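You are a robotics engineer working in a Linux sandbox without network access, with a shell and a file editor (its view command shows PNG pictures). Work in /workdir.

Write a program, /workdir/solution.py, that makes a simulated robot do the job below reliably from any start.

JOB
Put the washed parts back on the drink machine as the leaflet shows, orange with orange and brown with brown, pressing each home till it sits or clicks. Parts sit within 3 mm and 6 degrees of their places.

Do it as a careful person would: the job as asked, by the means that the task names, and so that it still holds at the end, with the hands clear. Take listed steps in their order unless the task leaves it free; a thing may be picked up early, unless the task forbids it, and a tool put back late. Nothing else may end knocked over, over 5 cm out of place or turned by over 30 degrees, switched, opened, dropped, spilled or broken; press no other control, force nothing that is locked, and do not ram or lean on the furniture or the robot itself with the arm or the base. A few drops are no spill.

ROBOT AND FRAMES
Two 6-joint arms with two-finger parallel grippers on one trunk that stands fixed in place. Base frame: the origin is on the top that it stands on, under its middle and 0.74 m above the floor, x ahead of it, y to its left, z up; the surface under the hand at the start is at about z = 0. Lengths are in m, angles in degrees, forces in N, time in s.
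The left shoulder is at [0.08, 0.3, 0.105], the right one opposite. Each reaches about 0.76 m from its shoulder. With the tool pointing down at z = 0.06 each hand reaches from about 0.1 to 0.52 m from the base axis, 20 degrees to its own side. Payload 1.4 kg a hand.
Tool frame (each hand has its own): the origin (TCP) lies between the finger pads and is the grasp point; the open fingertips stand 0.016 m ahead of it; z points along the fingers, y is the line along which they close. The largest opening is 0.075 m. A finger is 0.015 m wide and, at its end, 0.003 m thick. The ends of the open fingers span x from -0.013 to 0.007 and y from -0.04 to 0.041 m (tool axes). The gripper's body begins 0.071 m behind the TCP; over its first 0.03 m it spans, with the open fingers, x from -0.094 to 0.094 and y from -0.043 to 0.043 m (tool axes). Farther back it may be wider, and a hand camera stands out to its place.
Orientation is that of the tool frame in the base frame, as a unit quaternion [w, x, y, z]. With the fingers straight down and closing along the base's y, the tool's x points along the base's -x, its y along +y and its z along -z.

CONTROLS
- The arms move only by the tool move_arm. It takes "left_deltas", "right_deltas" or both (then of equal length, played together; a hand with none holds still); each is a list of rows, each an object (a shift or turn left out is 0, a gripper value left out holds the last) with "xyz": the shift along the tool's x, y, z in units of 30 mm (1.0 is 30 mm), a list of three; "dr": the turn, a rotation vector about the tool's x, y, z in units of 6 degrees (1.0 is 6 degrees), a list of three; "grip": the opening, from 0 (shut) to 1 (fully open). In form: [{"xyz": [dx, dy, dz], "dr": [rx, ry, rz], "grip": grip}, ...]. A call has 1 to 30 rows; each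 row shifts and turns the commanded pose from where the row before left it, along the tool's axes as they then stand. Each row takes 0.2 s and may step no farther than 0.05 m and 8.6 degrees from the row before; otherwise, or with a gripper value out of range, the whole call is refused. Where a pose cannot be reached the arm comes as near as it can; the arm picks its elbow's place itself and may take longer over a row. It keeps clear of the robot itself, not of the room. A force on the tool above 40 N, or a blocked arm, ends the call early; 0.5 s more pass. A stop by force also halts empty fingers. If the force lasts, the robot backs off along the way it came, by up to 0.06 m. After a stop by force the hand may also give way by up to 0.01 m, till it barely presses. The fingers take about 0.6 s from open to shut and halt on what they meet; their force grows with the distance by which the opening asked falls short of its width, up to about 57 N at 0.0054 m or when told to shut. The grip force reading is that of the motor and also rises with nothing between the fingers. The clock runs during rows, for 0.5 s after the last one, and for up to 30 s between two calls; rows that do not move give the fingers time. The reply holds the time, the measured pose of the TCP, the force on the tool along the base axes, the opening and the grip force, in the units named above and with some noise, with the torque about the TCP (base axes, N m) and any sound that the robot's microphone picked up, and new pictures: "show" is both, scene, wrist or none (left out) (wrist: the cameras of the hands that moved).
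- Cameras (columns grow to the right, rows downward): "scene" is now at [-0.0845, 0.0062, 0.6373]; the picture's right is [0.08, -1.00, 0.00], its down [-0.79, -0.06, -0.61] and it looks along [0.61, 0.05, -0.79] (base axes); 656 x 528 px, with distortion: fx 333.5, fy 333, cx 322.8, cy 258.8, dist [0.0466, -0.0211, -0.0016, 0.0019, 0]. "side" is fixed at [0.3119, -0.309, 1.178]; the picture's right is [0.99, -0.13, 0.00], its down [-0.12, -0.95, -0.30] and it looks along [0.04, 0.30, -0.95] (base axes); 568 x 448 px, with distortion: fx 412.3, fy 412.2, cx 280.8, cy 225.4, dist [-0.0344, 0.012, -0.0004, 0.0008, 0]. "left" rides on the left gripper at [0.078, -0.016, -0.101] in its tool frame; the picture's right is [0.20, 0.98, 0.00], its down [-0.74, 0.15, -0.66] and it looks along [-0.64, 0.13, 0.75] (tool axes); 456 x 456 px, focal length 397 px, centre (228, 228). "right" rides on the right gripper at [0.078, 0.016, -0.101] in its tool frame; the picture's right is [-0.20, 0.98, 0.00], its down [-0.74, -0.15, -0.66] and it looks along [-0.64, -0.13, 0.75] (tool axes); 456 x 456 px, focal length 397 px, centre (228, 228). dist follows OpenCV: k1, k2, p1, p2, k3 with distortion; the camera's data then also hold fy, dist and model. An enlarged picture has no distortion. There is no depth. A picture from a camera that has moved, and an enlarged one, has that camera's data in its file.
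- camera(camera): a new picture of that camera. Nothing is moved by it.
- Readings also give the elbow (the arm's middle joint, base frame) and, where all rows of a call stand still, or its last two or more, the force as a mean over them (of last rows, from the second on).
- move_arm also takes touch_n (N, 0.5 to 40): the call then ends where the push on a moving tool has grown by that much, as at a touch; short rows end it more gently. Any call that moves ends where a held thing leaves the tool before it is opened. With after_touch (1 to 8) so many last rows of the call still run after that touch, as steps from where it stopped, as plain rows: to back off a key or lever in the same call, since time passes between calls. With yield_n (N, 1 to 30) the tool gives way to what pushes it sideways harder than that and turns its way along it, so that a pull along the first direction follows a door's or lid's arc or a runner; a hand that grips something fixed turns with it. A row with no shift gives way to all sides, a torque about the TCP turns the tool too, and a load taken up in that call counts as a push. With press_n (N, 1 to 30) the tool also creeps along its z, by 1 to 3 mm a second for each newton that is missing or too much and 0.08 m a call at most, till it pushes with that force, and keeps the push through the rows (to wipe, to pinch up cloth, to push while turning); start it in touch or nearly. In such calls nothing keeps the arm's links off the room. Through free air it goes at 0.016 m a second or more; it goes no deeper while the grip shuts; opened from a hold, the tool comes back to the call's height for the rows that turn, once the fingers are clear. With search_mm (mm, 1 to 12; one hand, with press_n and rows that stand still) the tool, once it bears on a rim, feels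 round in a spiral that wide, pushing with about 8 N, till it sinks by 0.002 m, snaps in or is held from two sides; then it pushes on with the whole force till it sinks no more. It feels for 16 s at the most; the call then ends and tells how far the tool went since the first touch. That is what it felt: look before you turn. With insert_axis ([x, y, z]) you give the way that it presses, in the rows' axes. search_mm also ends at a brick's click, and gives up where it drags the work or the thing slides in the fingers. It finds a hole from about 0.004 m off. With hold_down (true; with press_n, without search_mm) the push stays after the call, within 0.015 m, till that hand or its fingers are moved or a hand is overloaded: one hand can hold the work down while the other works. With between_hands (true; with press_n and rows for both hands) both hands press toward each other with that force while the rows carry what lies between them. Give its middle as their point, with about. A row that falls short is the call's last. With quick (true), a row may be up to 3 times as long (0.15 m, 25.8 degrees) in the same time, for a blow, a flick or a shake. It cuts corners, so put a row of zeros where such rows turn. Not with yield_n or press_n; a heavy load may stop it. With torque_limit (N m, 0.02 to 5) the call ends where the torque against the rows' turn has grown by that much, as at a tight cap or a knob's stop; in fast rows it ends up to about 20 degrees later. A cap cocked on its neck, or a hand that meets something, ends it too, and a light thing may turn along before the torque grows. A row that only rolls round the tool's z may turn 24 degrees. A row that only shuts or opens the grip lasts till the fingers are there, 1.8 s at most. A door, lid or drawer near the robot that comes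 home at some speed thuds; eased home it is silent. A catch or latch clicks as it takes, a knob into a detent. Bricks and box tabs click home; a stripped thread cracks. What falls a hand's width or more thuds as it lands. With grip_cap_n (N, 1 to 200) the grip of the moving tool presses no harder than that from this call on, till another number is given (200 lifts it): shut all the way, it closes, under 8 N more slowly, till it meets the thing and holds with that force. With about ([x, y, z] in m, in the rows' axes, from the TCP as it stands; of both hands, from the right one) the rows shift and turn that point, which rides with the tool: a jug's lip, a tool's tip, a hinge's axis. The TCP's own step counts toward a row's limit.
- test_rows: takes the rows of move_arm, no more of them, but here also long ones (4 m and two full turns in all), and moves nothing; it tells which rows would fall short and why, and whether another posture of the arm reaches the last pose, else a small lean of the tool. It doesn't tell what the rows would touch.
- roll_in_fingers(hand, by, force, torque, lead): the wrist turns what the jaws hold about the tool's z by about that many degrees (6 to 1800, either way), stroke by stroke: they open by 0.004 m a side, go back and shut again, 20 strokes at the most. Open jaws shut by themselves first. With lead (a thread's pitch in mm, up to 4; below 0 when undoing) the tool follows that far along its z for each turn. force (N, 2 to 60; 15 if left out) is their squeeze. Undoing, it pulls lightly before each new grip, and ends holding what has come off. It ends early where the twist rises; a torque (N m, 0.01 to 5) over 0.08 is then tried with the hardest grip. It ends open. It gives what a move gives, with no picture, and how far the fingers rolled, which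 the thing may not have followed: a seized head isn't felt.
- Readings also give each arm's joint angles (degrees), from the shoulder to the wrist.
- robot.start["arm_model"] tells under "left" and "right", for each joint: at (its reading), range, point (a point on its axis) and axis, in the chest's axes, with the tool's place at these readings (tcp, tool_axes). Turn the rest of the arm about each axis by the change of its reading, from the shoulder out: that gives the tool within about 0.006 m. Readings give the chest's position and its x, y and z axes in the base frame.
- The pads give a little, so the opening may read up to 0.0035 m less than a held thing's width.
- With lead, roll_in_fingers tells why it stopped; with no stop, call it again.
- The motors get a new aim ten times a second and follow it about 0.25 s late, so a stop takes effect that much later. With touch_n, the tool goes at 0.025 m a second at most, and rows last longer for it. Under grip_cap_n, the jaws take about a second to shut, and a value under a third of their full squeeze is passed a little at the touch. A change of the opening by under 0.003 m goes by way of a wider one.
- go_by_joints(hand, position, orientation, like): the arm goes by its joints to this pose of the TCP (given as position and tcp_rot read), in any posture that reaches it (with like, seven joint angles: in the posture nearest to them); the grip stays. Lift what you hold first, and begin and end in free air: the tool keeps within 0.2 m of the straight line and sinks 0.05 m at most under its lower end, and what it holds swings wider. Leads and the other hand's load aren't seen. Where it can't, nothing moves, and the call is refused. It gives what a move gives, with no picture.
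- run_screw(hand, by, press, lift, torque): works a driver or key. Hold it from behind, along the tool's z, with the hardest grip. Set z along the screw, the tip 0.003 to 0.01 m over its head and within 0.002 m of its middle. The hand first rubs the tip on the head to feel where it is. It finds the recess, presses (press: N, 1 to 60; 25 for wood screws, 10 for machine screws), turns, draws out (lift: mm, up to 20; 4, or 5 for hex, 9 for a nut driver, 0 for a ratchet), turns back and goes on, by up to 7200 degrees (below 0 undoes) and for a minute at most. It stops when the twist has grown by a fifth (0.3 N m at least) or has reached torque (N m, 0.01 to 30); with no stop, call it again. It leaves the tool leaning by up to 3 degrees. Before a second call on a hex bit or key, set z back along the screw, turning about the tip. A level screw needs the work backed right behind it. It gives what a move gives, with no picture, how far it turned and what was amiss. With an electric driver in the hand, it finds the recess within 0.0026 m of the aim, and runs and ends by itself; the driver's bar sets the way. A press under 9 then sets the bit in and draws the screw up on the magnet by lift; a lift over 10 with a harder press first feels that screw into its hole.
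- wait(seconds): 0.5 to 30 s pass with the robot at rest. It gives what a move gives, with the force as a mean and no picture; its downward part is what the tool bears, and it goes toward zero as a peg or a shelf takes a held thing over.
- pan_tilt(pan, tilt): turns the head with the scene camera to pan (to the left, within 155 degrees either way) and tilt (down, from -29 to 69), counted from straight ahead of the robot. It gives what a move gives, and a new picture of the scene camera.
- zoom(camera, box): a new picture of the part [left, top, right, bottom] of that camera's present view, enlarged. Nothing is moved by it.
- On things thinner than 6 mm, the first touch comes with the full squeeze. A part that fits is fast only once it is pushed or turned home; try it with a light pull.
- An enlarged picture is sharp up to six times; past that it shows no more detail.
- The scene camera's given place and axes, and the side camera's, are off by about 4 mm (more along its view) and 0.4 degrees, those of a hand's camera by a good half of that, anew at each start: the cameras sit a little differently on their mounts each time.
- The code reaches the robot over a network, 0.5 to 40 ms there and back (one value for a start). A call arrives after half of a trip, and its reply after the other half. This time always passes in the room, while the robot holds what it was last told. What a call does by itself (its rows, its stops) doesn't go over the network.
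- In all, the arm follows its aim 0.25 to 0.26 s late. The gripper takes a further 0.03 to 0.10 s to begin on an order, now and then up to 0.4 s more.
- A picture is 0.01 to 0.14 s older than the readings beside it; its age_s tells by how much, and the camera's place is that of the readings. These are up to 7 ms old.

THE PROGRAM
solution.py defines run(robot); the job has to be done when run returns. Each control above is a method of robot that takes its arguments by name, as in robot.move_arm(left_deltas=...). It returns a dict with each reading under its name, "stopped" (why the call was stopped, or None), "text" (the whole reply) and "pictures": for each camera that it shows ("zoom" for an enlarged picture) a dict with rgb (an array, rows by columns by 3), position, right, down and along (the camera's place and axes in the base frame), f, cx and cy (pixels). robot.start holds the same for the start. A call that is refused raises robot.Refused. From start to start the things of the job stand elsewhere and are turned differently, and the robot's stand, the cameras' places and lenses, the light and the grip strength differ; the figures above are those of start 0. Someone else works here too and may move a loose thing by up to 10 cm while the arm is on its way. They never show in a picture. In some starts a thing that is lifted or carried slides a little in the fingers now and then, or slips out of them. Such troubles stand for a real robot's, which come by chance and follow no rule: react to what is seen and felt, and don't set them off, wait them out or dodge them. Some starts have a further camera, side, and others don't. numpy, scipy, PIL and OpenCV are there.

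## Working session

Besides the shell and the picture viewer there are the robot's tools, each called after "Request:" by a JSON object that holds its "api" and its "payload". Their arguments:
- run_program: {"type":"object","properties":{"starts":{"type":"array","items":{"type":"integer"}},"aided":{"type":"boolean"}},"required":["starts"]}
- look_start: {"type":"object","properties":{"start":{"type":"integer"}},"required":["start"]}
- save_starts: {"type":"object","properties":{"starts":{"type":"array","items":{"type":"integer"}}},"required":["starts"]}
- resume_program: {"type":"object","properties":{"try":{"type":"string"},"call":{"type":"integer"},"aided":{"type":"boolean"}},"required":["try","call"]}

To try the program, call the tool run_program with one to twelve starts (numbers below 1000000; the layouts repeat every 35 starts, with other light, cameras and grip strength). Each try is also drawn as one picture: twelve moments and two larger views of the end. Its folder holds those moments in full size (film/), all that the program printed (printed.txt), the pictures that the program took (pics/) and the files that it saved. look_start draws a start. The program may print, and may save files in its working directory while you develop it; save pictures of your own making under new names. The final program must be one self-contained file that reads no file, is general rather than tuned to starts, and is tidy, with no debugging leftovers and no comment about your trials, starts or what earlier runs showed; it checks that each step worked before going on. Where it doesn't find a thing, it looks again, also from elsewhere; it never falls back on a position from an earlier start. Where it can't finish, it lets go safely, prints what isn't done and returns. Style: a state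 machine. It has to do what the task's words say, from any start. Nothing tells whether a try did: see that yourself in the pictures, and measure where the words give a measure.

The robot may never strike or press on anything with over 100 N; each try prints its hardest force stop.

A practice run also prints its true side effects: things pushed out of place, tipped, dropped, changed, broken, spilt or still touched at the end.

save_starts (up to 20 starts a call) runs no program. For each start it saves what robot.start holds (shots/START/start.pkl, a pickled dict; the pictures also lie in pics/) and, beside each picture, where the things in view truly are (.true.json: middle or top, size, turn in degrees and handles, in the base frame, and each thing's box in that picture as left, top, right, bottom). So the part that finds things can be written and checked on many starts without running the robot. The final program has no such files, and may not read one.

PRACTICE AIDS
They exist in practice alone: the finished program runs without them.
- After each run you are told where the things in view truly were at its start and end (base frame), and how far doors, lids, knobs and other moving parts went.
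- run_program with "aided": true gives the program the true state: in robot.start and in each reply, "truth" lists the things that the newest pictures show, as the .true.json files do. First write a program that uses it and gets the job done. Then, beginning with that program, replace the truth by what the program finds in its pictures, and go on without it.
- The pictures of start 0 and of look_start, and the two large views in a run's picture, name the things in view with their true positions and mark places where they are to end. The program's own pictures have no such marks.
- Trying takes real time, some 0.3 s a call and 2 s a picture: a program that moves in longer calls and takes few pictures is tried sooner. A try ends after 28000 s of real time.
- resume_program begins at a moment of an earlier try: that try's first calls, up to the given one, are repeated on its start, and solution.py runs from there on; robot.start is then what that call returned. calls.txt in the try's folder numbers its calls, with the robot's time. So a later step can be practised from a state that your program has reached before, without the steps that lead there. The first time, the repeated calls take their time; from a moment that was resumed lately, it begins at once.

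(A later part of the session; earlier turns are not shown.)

Request:
{"api": "run_program", "payload": {"starts": [20,21,22,23,24,25,26,27]}}

```text
start 20: the program ran to its end; ended at 1264 s after 828 calls; force stops 0; side effects: none; picture: runs/029_start20/film.png
truly, at the start (base frame, m): mixing funnel middle [0.235, 0.294, 0.028], turned -90.0 degrees; steam trap middle [0.24, 0.211, 0.016], turned -90.0 degrees; auger middle [0.375, 0.231, 0.023], turned -90.0 degrees; mixing funnel middle [0.238, -0.26, 0.028], turned -86.0 degrees; steam trap middle [0.237, -0.177, 0.016], turned -86.0 degrees; auger middle [0.373, -0.187, 0.023], turned -86.0 degrees; drip pan middle [0.515, 0.297, 0.017], turned -90.0 degrees; drip grille middle [0.52, -0.271, 0.019], turned -86.0 degrees; front panel middle [0.395, -0.145, 0.036], turned 4.0 degrees; outlet nozzle middle [0.235, 0.361, 0.025], turned -90.0 degrees; orange canister middle [0.374, 0.304, 0.048], turned -90.0 degrees; powder chute middle [0.237, 0.434, 0.03], turned -90.0 degrees; canister lid middle [0.38, 0.401, 0.019], turned -90.0 degrees; outlet nozzle middle [0.243, -0.327, 0.025], turned -86.0 degrees; cocoa canister middle [0.378, -0.26, 0.048], turned -86.0 degrees; powder chute middle [0.25, -0.4, 0.03], turned -86.0 degrees
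truly, at the end (base frame, m): mixing funnel middle [0.289, 0.09, 0.148], turned -30.0 degrees; steam trap middle [0.288, 0.089, 0.168], turned -16.0 degrees; auger middle [0.365, 0.09, 0.195], turned -90.0 degrees; mixing funnel middle [0.289, -0.01, 0.148], turned -14.0 degrees; steam trap middle [0.289, -0.01, 0.168], turned -30.0 degrees; auger middle [0.365, -0.01, 0.196], turned -90.0 degrees; drip pan middle [0.278, 0.04, 0.017], turned -90.0 degrees; drip grille middle [0.277, 0.04, 0.03], turned -90.0 degrees; front panel middle [0.251, 0.04, 0.153], turned -90.0 degrees; outlet nozzle middle [0.289, 0.09, 0.121], turned 165.0 degrees; orange canister middle [0.375, 0.09, 0.212], turned -90.0 degrees; powder chute middle [0.305, 0.09, 0.202], turned -90.0 degrees; canister lid middle [0.39, 0.09, 0.258], turned -90.0 degrees; cocoa canister middle [0.375, -0.01, 0.212], turned -90.0 degrees; powder chute middle [0.305, -0.01, 0.202], turned -90.0 degrees; canister lid middle [0.39, -0.01, 0.258], turned -90.0 degrees
Trying again, pan: it does not go all the way in.
Trying again, grille: the fingers have met something.
Trying again, right lid: it is not where it was.

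start 21: the program ran to its end; ended at 1218 s after 806 calls; force stops 0; side effects: none; picture: runs/029_start21/film.png
truly, at the start (base frame, m): mixing funnel middle [0.253, 0.303, 0.028], turned -90.0 degrees; steam trap middle [0.258, 0.22, 0.016], turned -90.0 degrees; auger middle [0.393, 0.24, 0.023], turned -90.0 degrees; mixing funnel middle [0.294, -0.217, 0.028], turned -97.0 degrees; steam trap middle [0.309, -0.135, 0.016], turned -97.0 degrees; auger middle [0.441, -0.172, 0.023], turned -97.0 degrees; drip pan middle [0.533, 0.305, 0.017], turned -90.0 degrees; drip grille middle [0.567, -0.284, 0.019], turned -97.0 degrees; front panel middle [0.471, -0.136, 0.036], turned -7.0 degrees; outlet nozzle middle [0.253, 0.37, 0.025], turned -90.0 degrees; orange canister middle [0.393, 0.313, 0.048], turned -90.0 degrees; powder chute middle [0.255, 0.443, 0.03], turned -90.0 degrees; canister lid middle [0.398, 0.41, 0.019], turned -90.0 degrees; outlet nozzle middle [0.285, -0.283, 0.025], turned -97.0 degrees; cocoa canister middle [0.431, -0.245, 0.048], turned -97.0 degrees; powder chute middle [0.278, -0.356, 0.03], turned -97.0 degrees
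truly, at the end (base frame, m): mixing funnel middle [0.289, 0.09, 0.148], turned -15.0 degrees; steam trap middle [0.288, 0.09, 0.168], turned -31.0 degrees; auger middle [0.365, 0.09, 0.195], turned -91.0 degrees; mixing funnel middle [0.289, -0.01, 0.148], turned -165.0 degrees; steam trap middle [0.288, -0.011, 0.168], turned -165.0 degrees; auger middle [0.365, -0.01, 0.195], turned -89.0 degrees; drip pan middle [0.278, 0.04, 0.017], turned -90.0 degrees; drip grille middle [0.277, 0.039, 0.03], turned -90.0 degrees; front panel middle [0.251, 0.04, 0.153], turned -90.0 degrees; outlet nozzle middle [0.289, 0.09, 0.121], turned 165.0 degrees; orange canister middle [0.375, 0.09, 0.212], turned -90.0 degrees; powder chute middle [0.305, 0.09, 0.202], turned -90.0 degrees; canister lid middle [0.39, 0.09, 0.258], turned -90.0 degrees; outlet nozzle middle [0.289, -0.01, 0.121], turned -150.0 degrees; cocoa canister middle [0.375, -0.01, 0.212], turned -90.0 degrees; powder chute middle [0.305, -0.01, 0.202], turned -90.0 degrees
Trying again, pan: it does not sit in its place.
Trying again, grille: something beside it has been moved.
Trying again, grille: it does not go all the way in.

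start 22: the program ran to its end; ended at 1239 s after 819 calls; force stops 0; side effects: none; picture: runs/029_start22/film.png
truly, at the start (base frame, m): mixing funnel middle [0.26, 0.288, 0.028], turned -90.0 degrees; steam trap middle [0.265, 0.205, 0.016], turned -90.0 degrees; auger middle [0.4, 0.225, 0.023], turned -90.0 degrees; mixing funnel middle [0.278, -0.227, 0.028], turned -96.0 degrees; steam trap middle [0.291, -0.145, 0.016], turned -96.0 degrees; auger middle [0.423, -0.178, 0.023], turned -96.0 degrees; drip pan middle [0.54, 0.29, 0.017], turned -90.0 degrees; drip grille middle [0.553, -0.286, 0.019], turned -96.0 degrees; front panel middle [0.452, -0.141, 0.036], turned -6.0 degrees; outlet nozzle middle [0.26, 0.355, 0.025], turned -90.0 degrees; orange canister middle [0.4, 0.298, 0.048], turned -90.0 degrees; powder chute middle [0.262, 0.428, 0.03], turned -90.0 degrees; canister lid middle [0.405, 0.395, 0.019], turned -90.0 degrees; outlet nozzle middle [0.271, -0.294, 0.025], turned -96.0 degrees; cocoa canister middle [0.416, -0.251, 0.048], turned -96.0 degrees; powder chute middle [0.266, -0.367, 0.03], turned -96.0 degrees
truly, at the end (base frame, m): mixing funnel middle [0.289, 0.09, 0.148], turned -15.0 degrees; steam trap middle [0.29, 0.09, 0.168], turned -15.0 degrees; auger middle [0.365, 0.09, 0.196], turned -91.0 degrees; mixing funnel middle [0.289, -0.01, 0.148], turned -165.0 degrees; steam trap middle [0.289, -0.012, 0.168], turned -165.0 degrees; auger middle [0.365, -0.01, 0.196], turned -90.0 degrees; drip pan middle [0.277, 0.04, 0.017], turned -91.0 degrees; drip grille middle [0.276, 0.039, 0.03], turned -91.0 degrees; front panel middle [0.251, 0.04, 0.153], turned -90.0 degrees; outlet nozzle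 middle [0.289, 0.09, 0.121], turned 164.0 degrees; orange canister middle [0.375, 0.09, 0.212], turned -90.0 degrees; powder chute middle [0.305, 0.09, 0.202], turned -90.0 degrees; canister lid middle [0.39, 0.09, 0.258], turned -91.0 degrees; outlet nozzle middle [0.289, -0.01, 0.121], turned -135.0 degrees; cocoa canister middle [0.375, -0.01, 0.212], turned -90.0 degrees; powder chute middle [0.305, -0.01, 0.202], turned -90.0 degrees

start 23: the program ran to its end; ended at 1282 s after 843 calls; force stops 0; side effects: none; picture: runs/029_start23/film.png
truly, at the start (base frame, m): mixing funnel middle [0.267, 0.291, 0.028], turned -90.0 degrees; steam trap middle [0.272, 0.208, 0.016], turned -90.0 degrees; auger middle [0.407, 0.228, 0.023], turned -90.0 degrees; mixing funnel middle [0.234, -0.255, 0.028], turned -82.0 degrees; steam trap middle [0.228, -0.172, 0.016], turned -82.0 degrees; auger middle [0.364, -0.174, 0.023], turned -82.0 degrees; drip pan middle [0.547, 0.294, 0.017], turned -90.0 degrees; drip grille middle [0.516, -0.249, 0.019], turned -82.0 degrees; front panel middle [0.383, -0.131, 0.036], turned 8.0 degrees; outlet nozzle middle [0.267, 0.358, 0.025], turned -90.0 degrees; orange canister middle [0.405, 0.302, 0.048], turned -90.0 degrees; powder chute middle [0.269, 0.431, 0.03], turned -90.0 degrees; canister lid middle [0.412, 0.398, 0.019], turned -90.0 degrees; outlet nozzle middle [0.243, -0.322, 0.025], turned -82.0 degrees; cocoa canister middle [0.374, -0.246, 0.048], turned -82.0 degrees; powder chute middle [0.255, -0.394, 0.03], turned -82.0 degrees
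truly, at the end (base frame, m): mixing funnel middle [0.29, 0.09, 0.148], turned -15.0 degrees; steam trap middle [0.289, 0.09, 0.168], turned -30.0 degrees; auger middle [0.365, 0.09, 0.196], turned -90.0 degrees; mixing funnel middle [0.289, -0.01, 0.148], turned -16.0 degrees; steam trap middle [0.29, -0.009, 0.168], turned -45.0 degrees; auger middle [0.365, -0.01, 0.195], turned -90.0 degrees; drip pan middle [0.278, 0.04, 0.017], turned -90.0 degrees; drip grille middle [0.277, 0.039, 0.03], turned -90.0 degrees; front panel middle [0.251, 0.04, 0.153], turned -90.0 degrees; outlet nozzle middle [0.289, 0.09, 0.121], turned 165.0 degrees; orange canister middle [0.375, 0.09, 0.212], turned -90.0 degrees; powder chute middle [0.305, 0.09, 0.202], turned -90.0 degrees; canister lid middle [0.39, 0.09, 0.258], turned -90.0 degrees; outlet nozzle middle [0.289, -0.01, 0.121], turned 30.0 degrees; cocoa canister middle [0.375, -0.01, 0.212], turned -90.0 degrees; powder chute middle [0.305, -0.01, 0.202], turned -91.0 degrees
Trying again, grille: it does not go all the way in.
Trying again, grille: it does not go all the way in.

start 24: the program ran to its end; ended at 1396 s after 915 calls; force stops 0; side effects: none; picture: runs/029_start24/film.png
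truly, at the start (base frame, m): mixing funnel middle [0.252, 0.298, 0.028], turned -89.0 degrees; steam trap middle [0.258, 0.215, 0.016], turned -89.0 degrees; auger middle [0.393, 0.237, 0.023], turned -89.0 degrees; mixing funnel middle [0.302, -0.236, 0.028], turned -92.0 degrees; steam trap middle [0.309, -0.153, 0.016], turned -92.0 degrees; auger middle [0.443, -0.177, 0.023], turned -92.0 degrees; drip pan middle [0.532, 0.303, 0.017], turned -89.0 degrees; drip grille middle [0.581, -0.275, 0.019], turned -92.0 degrees; front panel middle [0.47, -0.137, 0.036], turned -2.0 degrees; outlet nozzle middle [0.251, 0.365, 0.025], turned -89.0 degrees; orange canister middle [0.392, 0.31, 0.048], turned -89.0 degrees; powder chute middle [0.253, 0.438, 0.03], turned -89.0 degrees; canister lid middle [0.396, 0.407, 0.019], turned -89.0 degrees; outlet nozzle middle [0.3, -0.303, 0.025], turned -92.0 degrees; cocoa canister middle [0.441, -0.25, 0.048], turned -92.0 degrees; powder chute middle [0.3, -0.376, 0.03], turned -92.0 degrees
truly, at the end (base frame, m): mixing funnel middle [0.289, 0.09, 0.148], turned -30.0 degrees; steam trap middle [0.29, 0.09, 0.168], turned -30.0 degrees; auger middle [0.365, 0.09, 0.195], turned -90.0 degrees; mixing funnel middle [0.289, -0.01, 0.148], turned -164.0 degrees; steam trap middle [0.288, -0.01, 0.168], turned -149.0 degrees; auger middle [0.365, -0.01, 0.196], turned -90.0 degrees; drip pan middle [0.278, 0.039, 0.017], turned -90.0 degrees; drip grille middle [0.277, 0.04, 0.03], turned -90.0 degrees; front panel middle [0.251, 0.04, 0.153], turned -90.0 degrees; outlet nozzle middle [0.289, 0.09, 0.121], turned 165.0 degrees; orange canister middle [0.375, 0.09, 0.212], turned -90.0 degrees; powder chute middle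 [0.305, 0.09, 0.202], turned -90.0 degrees; canister lid middle [0.39, 0.09, 0.258], turned -90.0 degrees; outlet nozzle middle [0.289, -0.01, 0.121], turned -150.0 degrees; cocoa canister middle [0.375, -0.01, 0.212], turned -90.0 degrees; powder chute middle [0.305, -0.01, 0.202], turned -90.0 degrees
Trying again, pan: it does not go all the way in.
Trying again, pan: it does not sit in its place.
Trying again, grille: it does not go all the way in.
Trying again, grille: it does not go all the way in.
Trying again, grille: it does not sit in its place.

start 25: the program ran to its end; ended at 1149 s after 759 calls; force stops 0; side effects: none; picture: runs/029_start25/film.png
truly, at the start (base frame, m): mixing funnel middle [0.278, 0.298, 0.028], turned -88.0 degrees; steam trap middle [0.286, 0.215, 0.016], turned -88.0 degrees; auger middle [0.42, 0.239, 0.023], turned -88.0 degrees; mixing funnel middle [0.295, -0.233, 0.028], turned -91.0 degrees; steam trap middle [0.302, -0.15, 0.016], turned -91.0 degrees; auger middle [0.436, -0.173, 0.023], turned -91.0 degrees; drip pan middle [0.558, 0.308, 0.017], turned -88.0 degrees; drip grille middle [0.574, -0.271, 0.019], turned -91.0 degrees; front panel middle [0.462, -0.134, 0.036], turned -1.0 degrees; outlet nozzle middle [0.276, 0.365, 0.025], turned -88.0 degrees; orange canister middle [0.418, 0.312, 0.048], turned -88.0 degrees; powder chute middle [0.276, 0.438, 0.03], turned -88.0 degrees; canister lid middle [0.42, 0.409, 0.019], turned -88.0 degrees; outlet nozzle middle [0.293, -0.3, 0.025], turned -91.0 degrees; cocoa canister middle [0.434, -0.246, 0.048], turned -91.0 degrees; powder chute middle [0.293, -0.373, 0.03], turned -91.0 degrees
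truly, at the end (base frame, m): mixing funnel middle [0.289, 0.09, 0.148], turned -30.0 degrees; steam trap middle [0.29, 0.091, 0.168], turned -30.0 degrees; auger middle [0.365, 0.09, 0.196], turned -90.0 degrees; mixing funnel middle [0.289, -0.01, 0.148], turned -165.0 degrees; steam trap middle [0.288, -0.01, 0.168], turned -164.0 degrees; auger middle [0.365, -0.01, 0.196], turned -89.0 degrees; drip pan middle [0.278, 0.04, 0.017], turned -90.0 degrees; drip grille middle [0.277, 0.039, 0.03], turned -90.0 degrees; front panel middle [0.251, 0.04, 0.153], turned -90.0 degrees; outlet nozzle middle [0.289, 0.09, 0.121], turned 165.0 degrees; orange canister middle [0.375, 0.09, 0.212], turned -90.0 degrees; powder chute middle [0.305, 0.09, 0.202], turned -90.0 degrees; canister lid middle [0.39, 0.09, 0.258], turned -90.0 degrees; outlet nozzle middle [0.289, -0.01, 0.121], turned -135.0 degrees; cocoa canister middle [0.375, -0.01, 0.212], turned -90.0 degrees; powder chute middle [0.305, -0.01, 0.202], turned -90.0 degrees
Trying again, pan: something beside it has been moved.

start 26: the program ran to its end; ended at 1274 s after 830 calls; force stops 0; side effects: none; picture: runs/029_start26/film.png
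truly, at the start (base frame, m): mixing funnel middle [0.268, 0.288, 0.028], turned -89.0 degrees; steam trap middle [0.274, 0.205, 0.016], turned -89.0 degrees; auger middle [0.409, 0.227, 0.023], turned -89.0 degrees; mixing funnel middle [0.225, -0.259, 0.028], turned -88.0 degrees; steam trap middle [0.228, -0.176, 0.016], turned -88.0 degrees; auger middle [0.363, -0.192, 0.023], turned -88.0 degrees; drip pan middle [0.548, 0.293, 0.017], turned -89.0 degrees; drip grille middle [0.506, -0.283, 0.019], turned -88.0 degrees; front panel middle [0.387, -0.151, 0.036], turned 2.0 degrees; outlet nozzle middle [0.267, 0.355, 0.025], turned -89.0 degrees; orange canister middle [0.408, 0.3, 0.048], turned -89.0 degrees; powder chute middle [0.269, 0.428, 0.03], turned -89.0 degrees; canister lid middle [0.412, 0.397, 0.019], turned -89.0 degrees; outlet nozzle middle [0.227, -0.326, 0.025], turned -88.0 degrees; cocoa canister middle [0.365, -0.265, 0.048], turned -88.0 degrees; powder chute middle [0.231, -0.399, 0.03], turned -88.0 degrees
truly, at the end (base frame, m): mixing funnel middle [0.289, 0.09, 0.148], turned -30.0 degrees; steam trap middle [0.289, 0.089, 0.168], turned -30.0 degrees; mixing funnel middle [0.289, -0.01, 0.148], turned -15.0 degrees; steam trap middle [0.289, -0.01, 0.168], turned -30.0 degrees; auger middle [0.365, -0.01, 0.195], turned -90.0 degrees; drip pan middle [0.278, 0.039, 0.017], turned -90.0 degrees; drip grille middle [0.277, 0.038, 0.03], turned -90.0 degrees; front panel middle [0.251, 0.04, 0.153], turned -90.0 degrees; outlet nozzle middle [0.289, 0.09, 0.121], turned 165.0 degrees; orange canister middle [0.375, 0.09, 0.212], turned -90.0 degrees; powder chute middle [0.305, 0.09, 0.202], turned -90.0 degrees; canister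 lid middle [0.39, 0.09, 0.258], turned -90.0 degrees; outlet nozzle middle [0.289, -0.01, 0.121], turned 0.0 degrees; cocoa canister middle [0.375, -0.01, 0.212], turned -90.0 degrees; powder chute middle [0.305, -0.01, 0.202], turned -90.0 degrees; canister lid middle [0.39, -0.01, 0.258], turned -90.0 degrees
Trying again, pan: it does not sit in its place.

start 27: the program ran to its end; ended at 1270 s after 828 calls; force stops 0; side effects: none; picture: runs/029_start27/film.png
truly, at the start (base frame, m): mixing funnel middle [0.269, 0.302, 0.028], turned -92.0 degrees; steam trap middle [0.27, 0.219, 0.016], turned -92.0 degrees; auger middle [0.406, 0.233, 0.023], turned -92.0 degrees; mixing funnel middle [0.284, -0.225, 0.028], turned -90.0 degrees; steam trap middle [0.288, -0.142, 0.016], turned -90.0 degrees; auger middle [0.423, -0.161, 0.023], turned -90.0 degrees; drip pan middle [0.549, 0.292, 0.017], turned -92.0 degrees; drip grille middle [0.564, -0.256, 0.019], turned -90.0 degrees; front panel middle [0.448, -0.121, 0.036], turned 0.0 degrees; outlet nozzle middle [0.272, 0.369, 0.025], turned -92.0 degrees; orange canister middle [0.409, 0.306, 0.048], turned -92.0 degrees; powder chute middle [0.277, 0.442, 0.03], turned -92.0 degrees; canister lid middle [0.418, 0.403, 0.019], turned -92.0 degrees; outlet nozzle middle [0.284, -0.292, 0.025], turned -90.0 degrees; cocoa canister middle [0.424, -0.234, 0.048], turned -90.0 degrees; powder chute middle [0.286, -0.365, 0.03], turned -90.0 degrees
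truly, at the end (base frame, m): mixing funnel middle [0.289, 0.09, 0.148], turned -45.0 degrees; steam trap middle [0.289, 0.09, 0.168], turned -30.0 degrees; auger middle [0.365, 0.09, 0.195], turned -90.0 degrees; mixing funnel middle [0.289, -0.01, 0.148], turned -166.0 degrees; steam trap middle [0.288, -0.011, 0.168], turned -137.0 degrees; auger middle [0.365, -0.01, 0.195], turned -90.0 degrees; drip pan middle [0.278, 0.039, 0.017], turned -90.0 degrees; drip grille middle [0.277, 0.039, 0.03], turned -90.0 degrees; front panel middle [0.251, 0.04, 0.153], turned -90.0 degrees; outlet nozzle middle [0.289, 0.09, 0.121], turned 165.0 degrees; orange canister middle [0.375, 0.09, 0.212], turned -90.0 degrees; powder chute middle [0.305, 0.09, 0.202], turned -90.0 degrees; canister lid middle [0.39, 0.09, 0.258], turned -90.0 degrees; outlet nozzle middle [0.289, -0.01, 0.121], turned -150.0 degrees; cocoa canister middle [0.375, -0.01, 0.212], turned -90.0 degrees; powder chute middle [0.305, -0.01, 0.202], turned -91.0 degrees
Trying again, pan: it does not go in.
Trying again, right trap: the fingers did not close on it.
```

```bash
cd /workdir && ls runs/029_start21 runs/029_start21/film && python3 -c "
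from PIL import Image
import glob
print(Image.open('runs/029_start21/film.png').size,[(f.split('/')[-1],Image.open(f).size) for f in sorted(glob.glob('runs/029_start21/film/*.png'))][-3:])"; head -5 runs/029_start21/calls.txt | cut -c1-200; tail -3 runs/029_start21/calls.txt | cut -c1-200; ls runs/029_start21/pics | tail -12
```

```text
runs/029_start21:
calls.txt
film
film.png
pics
printed.txt
solution.py

runs/029_start21/film:
00_0s.png
01_38s.png
02_84s.png
03_134s.png
04_197s.png
05_288s.png
06_409s.png
07_567s.png
08_778s.png
09_917s.png
10_1074s.png
11_1218s.png
(1280, 1000) [('09_917s.png', (640, 400)), ('10_1074s.png', (640, 400)), ('11_1218s.png', (640, 400))]
1 0.9 s go_by_joints
2 4.0 s move_arm
3 4.8 s go_by_joints
4 7.9 s move_arm
5 8.9 s pan_tilt
804 1205.6 s zoom
805 1213.1 s move_arm
806 1218.5 s move_arm
852_left.json
852_left.png
853_zoom.json
853_zoom.png
854_zoom.json
854_zoom.png
857_left.json
857_left.png
858_zoom.json
858_zoom.png
859_zoom.json
859_zoom.png
```

View /workdir/runs/029_start21/film.png

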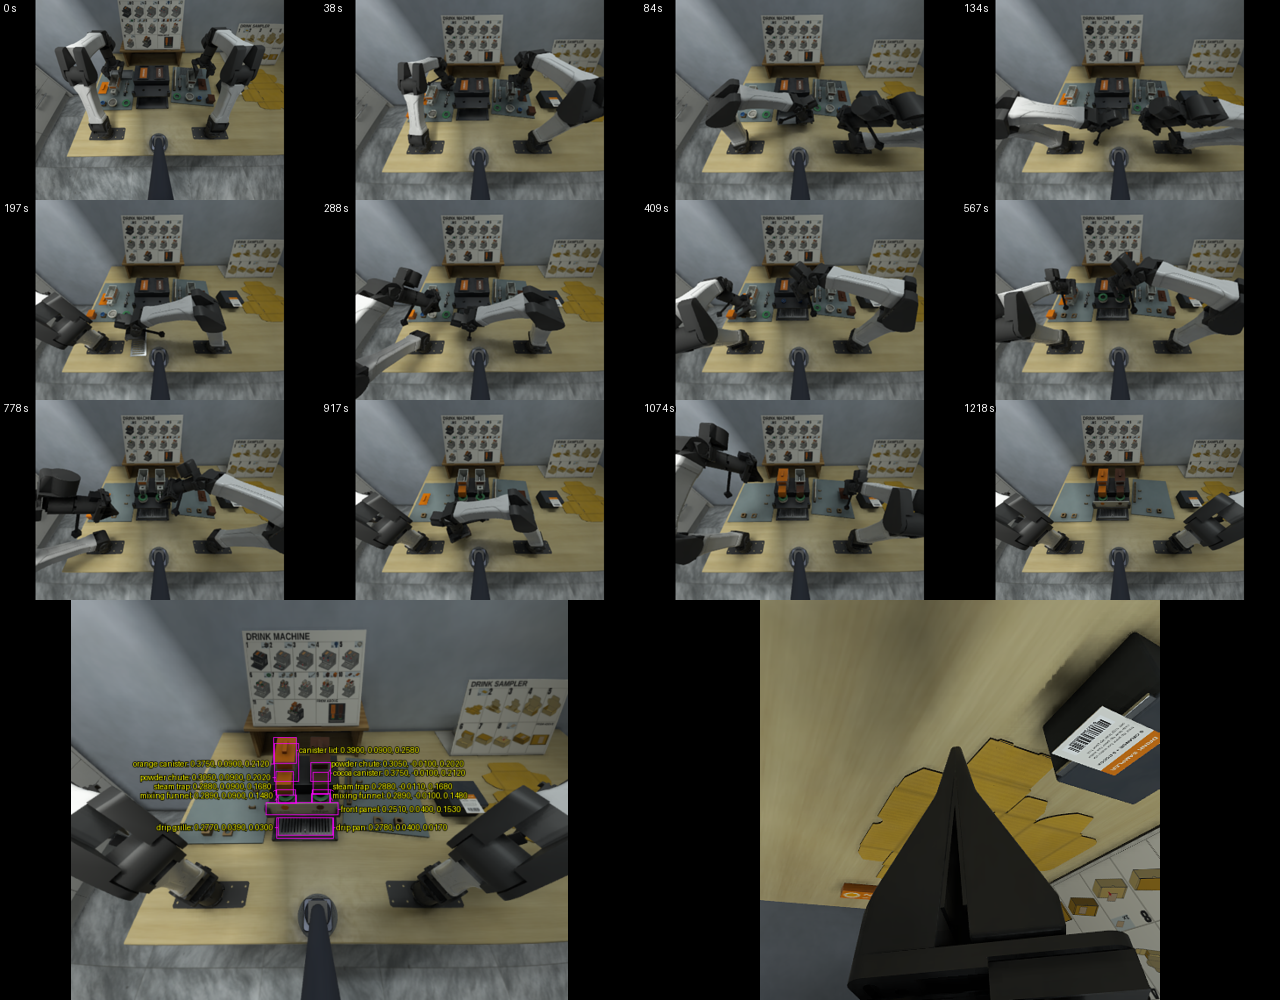

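```bash
cd /workdir && cat > dev/ends.py <<'E'
"""montage of the right lid's last close-ups and the final head close-up: ends.py RUN out"""
import sys,glob,json,cv2,numpy as np
tiles=[]
for d in sorted(glob.glob('/workdir/runs/%s_*'%sys.argv[1])):
    z=sorted(glob.glob(d+'/pics/*_zoom.png'),key=lambda f:int(f.split('/')[-1].split('_')[0]))
    im=cv2.imread(z[-1]);im=(255*(im/255)**.7).astype(np.uint8);im=cv2.resize(im,(480,480*im.shape[0]//im.shape[1]));t=np.zeros((480,480,3),np.uint8);t[:min(480,len(im))]=im[:480]
    cv2.putText(t,d[-2:],(5,30),0,1,(0,255,255),2);tiles.append(t)
while len(tiles)%4: tiles.append(tiles[0]*0)
cv2.imwrite(sys.argv[2],np.vstack([np.hstack(tiles[i:i+4]) for i in range(0,len(tiles),4)]))
E
python3 dev/ends.py 029 /tmp/ends.png; cat runs/029_start21/pics/859_zoom.json | head -c 600
```

```text
{"position": [-0.0842, -0.0, 0.6374], "right": [-0.0003, -1.0, 0.0], "down": [-0.7892, 0.0002, -0.6141], "along": [0.6141, -0.0002, -0.7892], "f": 1077.0, "cx": 397.2, "cy": 200.6, "age_s": 0.047}
```

View /tmp/ends.png

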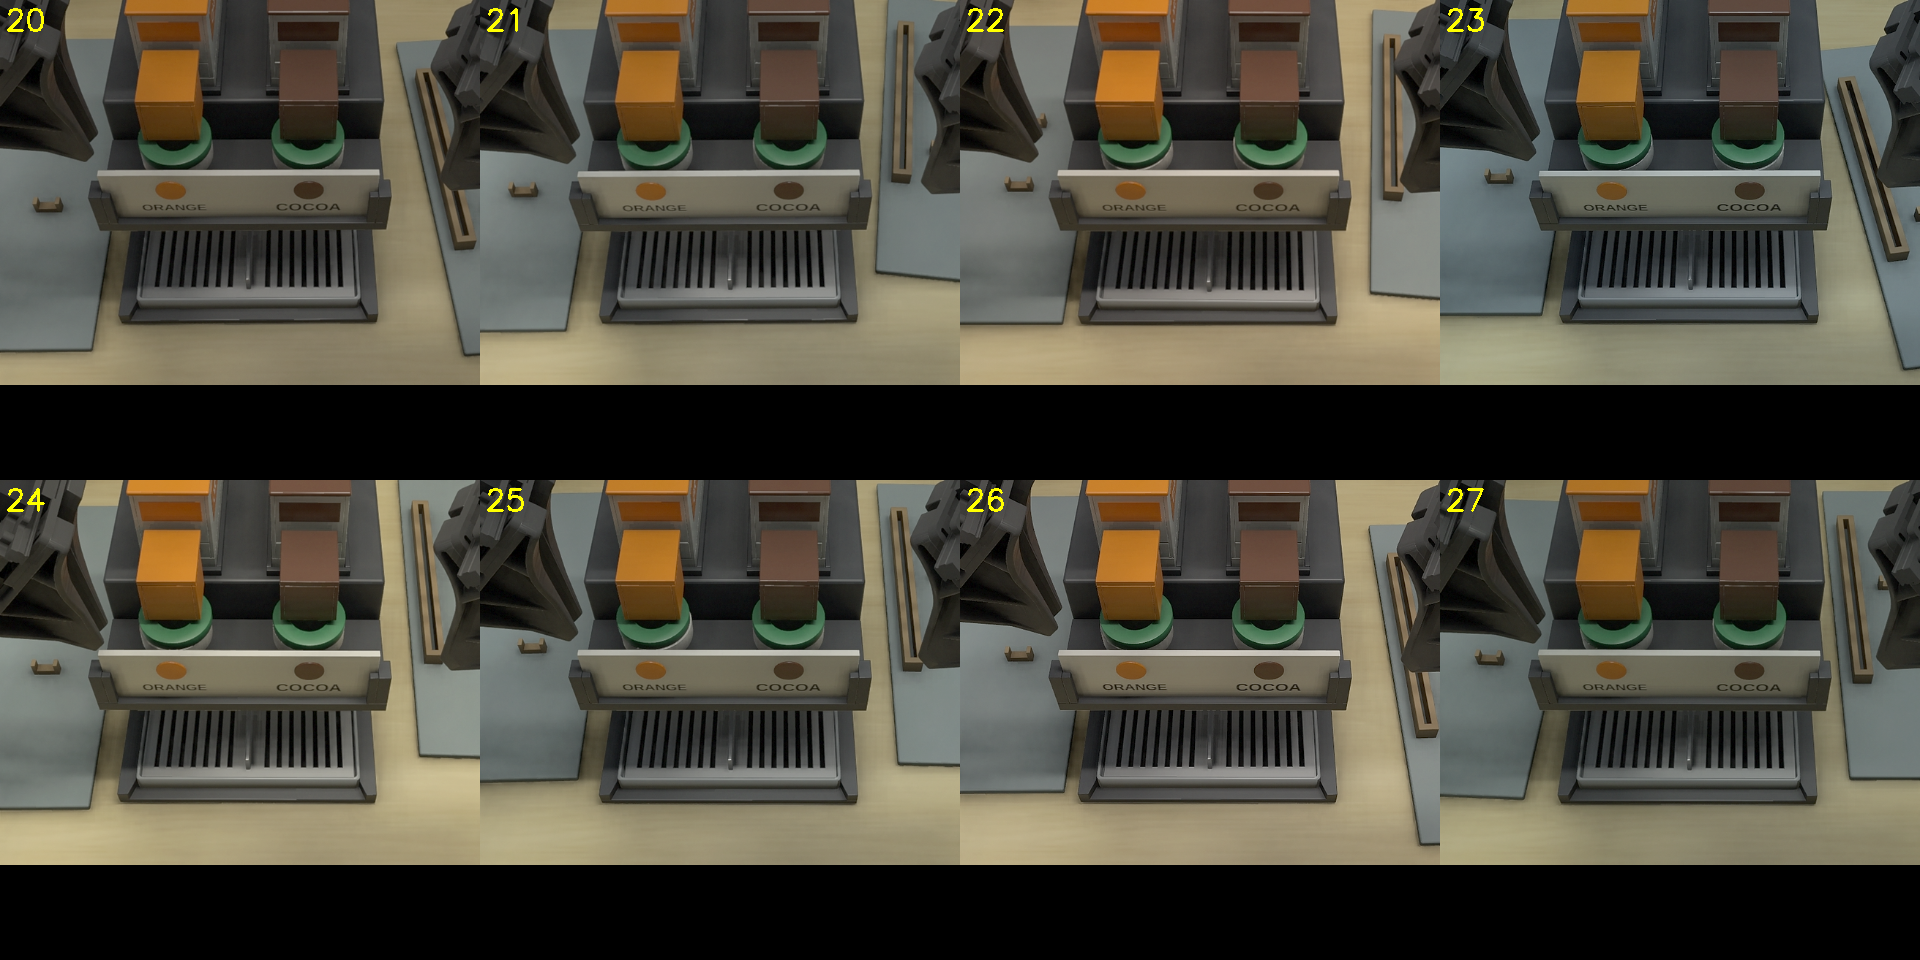

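Request:
{"api": "run_program", "payload": {"starts": [28,29,30,31,32,33,34]}}

```text
start 28: the program ran to its end; ended at 1310 s after 869 calls; force stops 0; side effects: none; picture: runs/030_start28/film.png
truly, at the start (base frame, m): mixing funnel middle [0.249, 0.29, 0.028], turned -89.0 degrees; steam trap middle [0.256, 0.207, 0.016], turned -89.0 degrees; auger middle [0.391, 0.23, 0.023], turned -89.0 degrees; mixing funnel middle [0.258, -0.246, 0.028], turned -89.0 degrees; steam trap middle [0.262, -0.163, 0.016], turned -89.0 degrees; auger middle [0.397, -0.181, 0.023], turned -89.0 degrees; drip pan middle [0.529, 0.298, 0.017], turned -89.0 degrees; drip grille middle [0.539, -0.274, 0.019], turned -89.0 degrees; front panel middle [0.422, -0.14, 0.036], turned 1.0 degrees; outlet nozzle middle [0.248, 0.357, 0.025], turned -89.0 degrees; orange canister middle [0.389, 0.303, 0.048], turned -89.0 degrees; powder chute middle [0.248, 0.43, 0.03], turned -89.0 degrees; canister lid middle [0.392, 0.4, 0.019], turned -89.0 degrees; outlet nozzle middle [0.259, -0.313, 0.025], turned -89.0 degrees; cocoa canister middle [0.398, -0.254, 0.048], turned -89.0 degrees; powder chute middle [0.262, -0.386, 0.03], turned -89.0 degrees
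truly, at the end (base frame, m): mixing funnel middle [0.289, 0.09, 0.148], turned -30.0 degrees; steam trap middle [0.288, 0.09, 0.168], turned -30.0 degrees; auger middle [0.365, 0.09, 0.196], turned -90.0 degrees; mixing funnel middle [0.289, -0.01, 0.148], turned -165.0 degrees; steam trap middle [0.289, -0.011, 0.168], turned -165.0 degrees; auger middle [0.365, -0.01, 0.196], turned -90.0 degrees; drip pan middle [0.278, 0.039, 0.017], turned -90.0 degrees; drip grille middle [0.277, 0.038, 0.03], turned -90.0 degrees; front panel middle [0.251, 0.04, 0.153], turned -90.0 degrees; outlet nozzle middle [0.289, 0.09, 0.121], turned 165.0 degrees; orange canister middle [0.375, 0.09, 0.212], turned -90.0 degrees; powder chute middle [0.305, 0.09, 0.202], turned -90.0 degrees; canister lid middle [0.39, 0.09, 0.258], turned -90.0 degrees; outlet nozzle middle [0.289, -0.01, 0.121], turned 0.0 degrees; cocoa canister middle [0.375, -0.01, 0.212], turned -90.0 degrees; powder chute middle [0.305, -0.01, 0.202], turned -90.0 degrees
Trying again, grille: stopped in row 11 (right hand): the held thing left the tool; the commanded pose is now the measured one.

start 29: the program ran to its end; ended at 1365 s after 888 calls; force stops 0; side effects: none; picture: runs/030_start29/film.png
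truly, at the start (base frame, m): mixing funnel middle [0.27, 0.302, 0.028], turned -90.0 degrees; steam trap middle [0.274, 0.219, 0.016], turned -90.0 degrees; auger middle [0.409, 0.238, 0.023], turned -90.0 degrees; mixing funnel middle [0.305, -0.246, 0.028], turned -88.0 degrees; steam trap middle [0.307, -0.163, 0.016], turned -88.0 degrees; auger middle [0.443, -0.178, 0.023], turned -88.0 degrees; drip pan middle [0.55, 0.302, 0.017], turned -90.0 degrees; drip grille middle [0.586, -0.268, 0.019], turned -88.0 degrees; front panel middle [0.466, -0.137, 0.036], turned 2.0 degrees; outlet nozzle middle [0.27, 0.369, 0.025], turned -90.0 degrees; orange canister middle [0.41, 0.311, 0.048], turned -90.0 degrees; powder chute middle [0.272, 0.442, 0.03], turned -90.0 degrees; canister lid middle [0.415, 0.408, 0.019], turned -90.0 degrees; outlet nozzle middle [0.308, -0.313, 0.025], turned -88.0 degrees; cocoa canister middle [0.445, -0.251, 0.048], turned -88.0 degrees; powder chute middle [0.312, -0.386, 0.03], turned -88.0 degrees
truly, at the end (base frame, m): mixing funnel middle [0.289, 0.09, 0.148], turned -15.0 degrees; steam trap middle [0.289, 0.09, 0.168], turned -30.0 degrees; mixing funnel middle [0.289, -0.01, 0.148], turned -154.0 degrees; steam trap middle [0.288, -0.01, 0.168], turned -150.0 degrees; auger middle [0.365, -0.01, 0.196], turned -90.0 degrees; drip pan middle [0.278, 0.039, 0.017], turned -90.0 degrees; drip grille middle [0.277, 0.039, 0.03], turned -90.0 degrees; front panel middle [0.468, -0.135, 0.036], turned 2.0 degrees; outlet nozzle middle [0.289, 0.09, 0.121], turned 165.0 degrees; orange canister middle [0.375, 0.09, 0.212], turned -90.0 degrees; powder chute middle [0.305, 0.09, 0.202], turned -90.0 degrees; canister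 lid middle [0.39, 0.09, 0.258], turned -90.0 degrees; outlet nozzle middle [0.289, -0.01, 0.121], turned 1.0 degrees; cocoa canister middle [0.375, -0.01, 0.212], turned -90.0 degrees; powder chute middle [0.305, -0.009, 0.202], turned -91.0 degrees; canister lid middle [0.39, -0.01, 0.258], turned -90.0 degrees
Trying again, pan: something beside it has been moved.
Trying again, grille: the fingers have met something.
Trying again, grille: the fingers have met something.
Trying again, grille: the fingers have met something.
Trying again, right auger: it has caught on something.
Trying again, panel: the fingers have met something.
Trying again, panel: no grip reaches it.
Trying again, panel: no grip reaches it.
Trying again, panel: no grip reaches it.
Trying again, panel: no grip reaches it.
Trying again, panel: no grip reaches it.
Not done: panel (no grip reaches it)

start 30: the program ran to its end; ended at 714 s after 471 calls; force stops 0; side effects: none; picture: runs/030_start30/film.png
truly, at the start (base frame, m): mixing funnel middle [0.265, 0.296, 0.028], turned -88.0 degrees; steam trap middle [0.273, 0.213, 0.016], turned -88.0 degrees; auger middle [0.407, 0.238, 0.023], turned -88.0 degrees; mixing funnel middle [0.224, -0.254, 0.028], turned -82.0 degrees; steam trap middle [0.217, -0.171, 0.016], turned -82.0 degrees; auger middle [0.354, -0.173, 0.023], turned -82.0 degrees; drip pan middle [0.545, 0.307, 0.017], turned -88.0 degrees; drip grille middle [0.505, -0.248, 0.019], turned -82.0 degrees; front panel middle [0.373, -0.13, 0.036], turned 8.0 degrees; outlet nozzle middle [0.263, 0.363, 0.025], turned -88.0 degrees; orange canister middle [0.404, 0.311, 0.048], turned -88.0 degrees; powder chute middle [0.262, 0.436, 0.03],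 turned -88.0 degrees; canister lid middle [0.406, 0.408, 0.019], turned -88.0 degrees; outlet nozzle middle [0.233, -0.321, 0.025], turned -82.0 degrees; cocoa canister middle [0.364, -0.245, 0.048], turned -82.0 degrees; powder chute middle [0.245, -0.393, 0.03], turned -82.0 degrees
truly, at the end (base frame, m): mixing funnel middle [0.265, 0.296, 0.028], turned -88.0 degrees; steam trap middle [0.273, 0.213, 0.016], turned -88.0 degrees; auger middle [0.407, 0.238, 0.023], turned -88.0 degrees; mixing funnel middle [0.224, -0.254, 0.028], turned -82.0 degrees; steam trap middle [0.217, -0.171, 0.016], turned -82.0 degrees; auger middle [0.354, -0.173, 0.023], turned -82.0 degrees; drip pan middle [0.271, 0.039, 0.017], turned -90.0 degrees; drip grille middle [0.104, 0.112, 0.011], turned 4.0 degrees; front panel middle [0.373, -0.13, 0.036], turned 8.0 degrees; outlet nozzle middle [0.263, 0.363, 0.025], turned -88.0 degrees; orange canister middle [0.404, 0.311, 0.048], turned -88.0 degrees; powder chute middle [0.262, 0.436, 0.03], turned -88.0 degrees; canister lid middle [0.406, 0.408, 0.019], turned -88.0 degrees; outlet nozzle middle [0.233, -0.321, 0.025], turned -82.0 degrees; cocoa canister middle [0.364, -0.245, 0.048], turned -82.0 degrees; powder chute middle [0.245, -0.393, 0.03], turned -82.0 degrees
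Trying again, grille: it does not go all the way in.
Trying again, grille: it does not go in.
Trying again, grille: it does not go in.
Trying again, grille: it does not go in.
Trying again, grille: it does not go in.
Trying again, grille: it does not go in.
Not done: grille (it does not go in), left nozzle, right nozzle, left funnel, right funnel, left trap, right trap, left canister, right canister, left auger, right auger, left chute, right chute, left lid, right lid, panel

start 31: the program ran to its end; ended at 1458 s after 946 calls; force stops 0; side effects: none; picture: runs/030_start31/film.png
truly, at the start (base frame, m): mixing funnel middle [0.273, 0.2, 0.028], turned -91.0 degrees; steam trap middle [0.277, 0.117, 0.016], turned -91.0 degrees; auger middle [0.412, 0.136, 0.023], turned -91.0 degrees; mixing funnel middle [0.183, -0.357, 0.028], turned -89.0 degrees; steam trap middle [0.186, -0.274, 0.016], turned -89.0 degrees; auger middle [0.321, -0.291, 0.023], turned -89.0 degrees; drip pan middle [0.553, 0.199, 0.017], turned -91.0 degrees; drip grille middle [0.464, -0.382, 0.019], turned -89.0 degrees; front panel middle [0.345, -0.25, 0.036], turned 1.0 degrees; outlet nozzle middle [0.274, 0.267, 0.025], turned -91.0 degrees; orange canister middle [0.413, 0.209, 0.048], turned -91.0 degrees; powder chute middle [0.277, 0.34, 0.03], turned -91.0 degrees; canister lid middle [0.419, 0.305, 0.019], turned -91.0 degrees; outlet nozzle middle [0.185, -0.424, 0.025], turned -89.0 degrees; cocoa canister middle [0.323, -0.364, 0.048], turned -89.0 degrees; powder chute middle [0.188, -0.497, 0.03], turned -89.0 degrees
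truly, at the end (base frame, m): mixing funnel middle [0.289, -0.01, 0.148], turned -14.0 degrees; steam trap middle [0.289, -0.009, 0.168], turned -15.0 degrees; auger middle [0.365, -0.01, 0.195], turned -90.0 degrees; mixing funnel middle [0.289, -0.11, 0.148], turned 14.0 degrees; steam trap middle [0.288, -0.11, 0.168], turned -43.0 degrees; auger middle [0.365, -0.11, 0.195], turned -89.0 degrees; drip pan middle [0.278, -0.061, 0.017], turned -90.0 degrees; drip grille middle [0.278, -0.061, 0.03], turned -90.0 degrees; front panel middle [0.251, -0.06, 0.153], turned -90.0 degrees; outlet nozzle middle [0.289, -0.01, 0.121], turned -30.0 degrees; orange canister middle [0.375, -0.01, 0.212], turned -90.0 degrees; powder chute middle [0.305, -0.01, 0.202], turned -90.0 degrees; canister lid middle [0.39, -0.01, 0.258], turned -90.0 degrees; outlet nozzle middle [0.289, -0.11, 0.121], turned -106.0 degrees; cocoa canister middle [0.375, -0.11, 0.212], turned -90.0 degrees; powder chute middle [0.305, -0.11, 0.202], turned -90.0 degrees
Trying again, pan: it does not go all the way in.
Trying again, right trap: the pose is out of reach.
Trying again, right trap: the pose is out of reach.
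Trying again, panel: no grip reaches it.
Trying again, panel: the fingers did not close on it.

start 32: the program ran to its end; ended at 1220 s after 824 calls; force stops 0; side effects: none; picture: runs/030_start32/film.png
truly, at the start (base frame, m): mixing funnel middle [0.26, 0.288, 0.028], turned -90.0 degrees; steam trap middle [0.265, 0.205, 0.016], turned -90.0 degrees; auger middle [0.4, 0.225, 0.023], turned -90.0 degrees; mixing funnel middle [0.259, -0.252, 0.028], turned -87.0 degrees; steam trap middle [0.259, -0.169, 0.016], turned -87.0 degrees; auger middle [0.395, -0.182, 0.023], turned -87.0 degrees; drip pan middle [0.54, 0.29, 0.017], turned -90.0 degrees; drip grille middle [0.54, -0.269, 0.019], turned -87.0 degrees; front panel middle [0.418, -0.14, 0.036], turned 3.0 degrees; outlet nozzle middle [0.26, 0.355, 0.025], turned -90.0 degrees; orange canister middle [0.398, 0.299, 0.048], turned -90.0 degrees; powder chute middle [0.262, 0.428, 0.03], turned -90.0 degrees; canister lid middle [0.405, 0.395, 0.019], turned -90.0 degrees; outlet nozzle middle [0.263, -0.319, 0.025], turned -87.0 degrees; cocoa canister middle [0.399, -0.255, 0.048], turned -87.0 degrees; powder chute middle [0.269, -0.392, 0.03], turned -87.0 degrees
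truly, at the end (base frame, m): mixing funnel middle [0.289, 0.09, 0.148], turned -30.0 degrees; steam trap middle [0.29, 0.089, 0.168], turned -30.0 degrees; auger middle [0.365, 0.09, 0.196], turned -90.0 degrees; mixing funnel middle [0.289, -0.011, 0.148], turned -15.0 degrees; steam trap middle [0.289, -0.011, 0.168], turned -150.0 degrees; auger middle [0.365, -0.01, 0.196], turned -90.0 degrees; drip pan middle [0.278, 0.04, 0.017], turned -90.0 degrees; drip grille middle [0.277, 0.039, 0.03], turned -90.0 degrees; front panel middle [0.251, 0.04, 0.153], turned -90.0 degrees; outlet nozzle middle [0.289, 0.09, 0.121], turned 165.0 degrees; orange canister middle [0.375, 0.09, 0.212], turned -90.0 degrees; powder chute middle [0.305, 0.09, 0.202], turned -90.0 degrees; canister lid middle [0.39, 0.09, 0.258], turned -90.0 degrees; cocoa canister middle [0.375, -0.01, 0.212], turned -90.0 degrees; powder chute middle [0.305, -0.01, 0.202], turned -90.0 degrees; canister lid middle [0.39, -0.01, 0.258], turned -90.0 degrees
Trying again, pan: it does not sit in its place.

start 33: the program ran to its end; ended at 1349 s after 905 calls; force stops 0; side effects: none; picture: runs/030_start33/film.png
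truly, at the start (base frame, m): mixing funnel middle [0.232, 0.306, 0.028], turned -91.0 degrees; steam trap middle [0.235, 0.223, 0.016], turned -91.0 degrees; auger middle [0.37, 0.24, 0.023], turned -91.0 degrees; mixing funnel middle [0.285, -0.235, 0.028], turned -93.0 degrees; steam trap middle [0.295, -0.152, 0.016], turned -93.0 degrees; auger middle [0.429, -0.18, 0.023], turned -93.0 degrees; drip pan middle [0.512, 0.302, 0.017], turned -91.0 degrees; drip grille middle [0.563, -0.283, 0.019], turned -93.0 degrees; front panel middle [0.456, -0.141, 0.036], turned -3.0 degrees; outlet nozzle middle [0.233, 0.373, 0.025], turned -91.0 degrees; orange canister middle [0.372, 0.313, 0.048], turned -91.0 degrees; powder chute middle [0.237, 0.446, 0.03], turned -91.0 degrees; canister lid middle [0.379, 0.41, 0.019], turned -91.0 degrees; outlet nozzle middle [0.282, -0.302, 0.025], turned -93.0 degrees; cocoa canister middle [0.424, -0.253, 0.048], turned -93.0 degrees; powder chute middle [0.28, -0.375, 0.03], turned -93.0 degrees
truly, at the end (base frame, m): mixing funnel middle [0.289, 0.09, 0.148], turned -32.0 degrees; steam trap middle [0.289, 0.09, 0.168], turned -31.0 degrees; auger middle [0.365, 0.09, 0.196], turned -90.0 degrees; mixing funnel middle [0.289, -0.01, 0.148], turned -165.0 degrees; steam trap middle [0.287, -0.01, 0.168], turned -165.0 degrees; auger middle [0.363, -0.01, 0.196], turned -90.0 degrees; drip pan middle [0.278, 0.04, 0.017], turned -90.0 degrees; drip grille middle [0.277, 0.039, 0.03], turned -90.0 degrees; front panel middle [0.251, 0.04, 0.153], turned -90.0 degrees; outlet nozzle middle [0.289, 0.09, 0.121], turned 165.0 degrees; orange canister middle [0.375, 0.09, 0.212], turned -90.0 degrees; powder chute middle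 [0.305, 0.09, 0.202], turned -90.0 degrees; canister lid middle [0.39, 0.09, 0.258], turned -90.0 degrees; outlet nozzle middle [0.289, -0.01, 0.121], turned -136.0 degrees; cocoa canister middle [0.375, -0.01, 0.212], turned -90.0 degrees; powder chute middle [0.305, -0.01, 0.202], turned -90.0 degrees
Trying again, pan: it does not sit in its place.
Trying again, grille: it does not go all the way in.
Trying again, left chute: it is not where it was.

start 34: the program ran to its end; ended at 1210 s after 833 calls; force stops 0; side effects: none; picture: runs/030_start34/film.png
truly, at the start (base frame, m): mixing funnel middle [0.267, 0.301, 0.028], turned -92.0 degrees; steam trap middle [0.269, 0.218, 0.016], turned -92.0 degrees; auger middle [0.405, 0.234, 0.023], turned -92.0 degrees; mixing funnel middle [0.296, -0.218, 0.028], turned -89.0 degrees; steam trap middle [0.3, -0.135, 0.016], turned -89.0 degrees; auger middle [0.435, -0.154, 0.023], turned -89.0 degrees; drip pan middle [0.547, 0.296, 0.017], turned -92.0 degrees; drip grille middle [0.576, -0.247, 0.019], turned -89.0 degrees; front panel middle [0.46, -0.113, 0.036], turned 1.0 degrees; outlet nozzle middle [0.268, 0.368, 0.025], turned -92.0 degrees; orange canister middle [0.407, 0.307, 0.048], turned -92.0 degrees; powder chute middle [0.272, 0.441, 0.03], turned -92.0 degrees; canister lid middle [0.414, 0.404, 0.019], turned -92.0 degrees; outlet nozzle middle [0.297, -0.285, 0.025], turned -89.0 degrees; cocoa canister middle [0.436, -0.227, 0.048], turned -89.0 degrees; powder chute middle [0.3, -0.358, 0.03], turned -89.0 degrees
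truly, at the end (base frame, m): mixing funnel middle [0.289, 0.09, 0.148], turned -30.0 degrees; steam trap middle [0.289, 0.09, 0.168], turned -30.0 degrees; mixing funnel middle [0.289, -0.01, 0.148], turned -165.0 degrees; steam trap middle [0.289, -0.009, 0.168], turned -165.0 degrees; auger middle [0.365, -0.01, 0.195], turned -90.0 degrees; drip pan middle [0.278, 0.039, 0.017], turned -90.0 degrees; drip grille middle [0.277, 0.038, 0.03], turned -90.0 degrees; front panel middle [0.251, 0.04, 0.153], turned -90.0 degrees; outlet nozzle middle [0.289, 0.09, 0.121], turned 165.0 degrees; orange canister middle [0.375, 0.09, 0.212], turned -90.0 degrees; powder chute middle [0.305, 0.09, 0.202], turned -90.0 degrees; canister lid middle [0.39, 0.09, 0.258], turned -90.0 degrees; outlet nozzle middle [0.289, -0.01, 0.121], turned -150.0 degrees; cocoa canister middle [0.375, -0.01, 0.212], turned -90.0 degrees; powder chute middle [0.305, -0.01, 0.202], turned -91.0 degrees; canister lid middle [0.39, -0.01, 0.258], turned -90.0 degrees
Trying again, grille: it does not go all the way in.
Trying again, left chute: it does not go in.
```

```bash
cd /workdir && cmp solution.py old/solution_13b.py && echo same; ls -la --time-style=full-iso runs/030_start*/printed.txt runs/030_start*/film.png | awk '{print $7,$9}'; tail -4 runs/030_start30/calls.txt; python3 dev/ends.py 030 /tmp/ends2.png; ls runs/030_start30/pics | grep -c png
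```

```text
same
00:00:00.000000000 runs/030_start28/film.png
16:05:29.736142985 runs/030_start28/printed.txt
00:00:00.000000000 runs/030_start29/film.png
16:40:54.245689965 runs/030_start29/printed.txt
00:00:00.000000000 runs/030_start30/film.png
16:23:24.471714933 runs/030_start30/printed.txt
00:00:00.000000000 runs/030_start31/film.png
16:39:50.335670659 runs/030_start31/printed.txt
00:00:00.000000000 runs/030_start32/film.png
16:04:18.980614589 runs/030_start32/printed.txt
00:00:00.000000000 runs/030_start33/film.png
16:30:56.919694614 runs/030_start33/printed.txt
00:00:00.000000000 runs/030_start34/film.png
16:28:45.379741510 runs/030_start34/printed.txt
468 700.4 s go_by_joints
469 705.5 s move_arm
470 712.9 s move_arm
471 714.5 s move_arm
268
```

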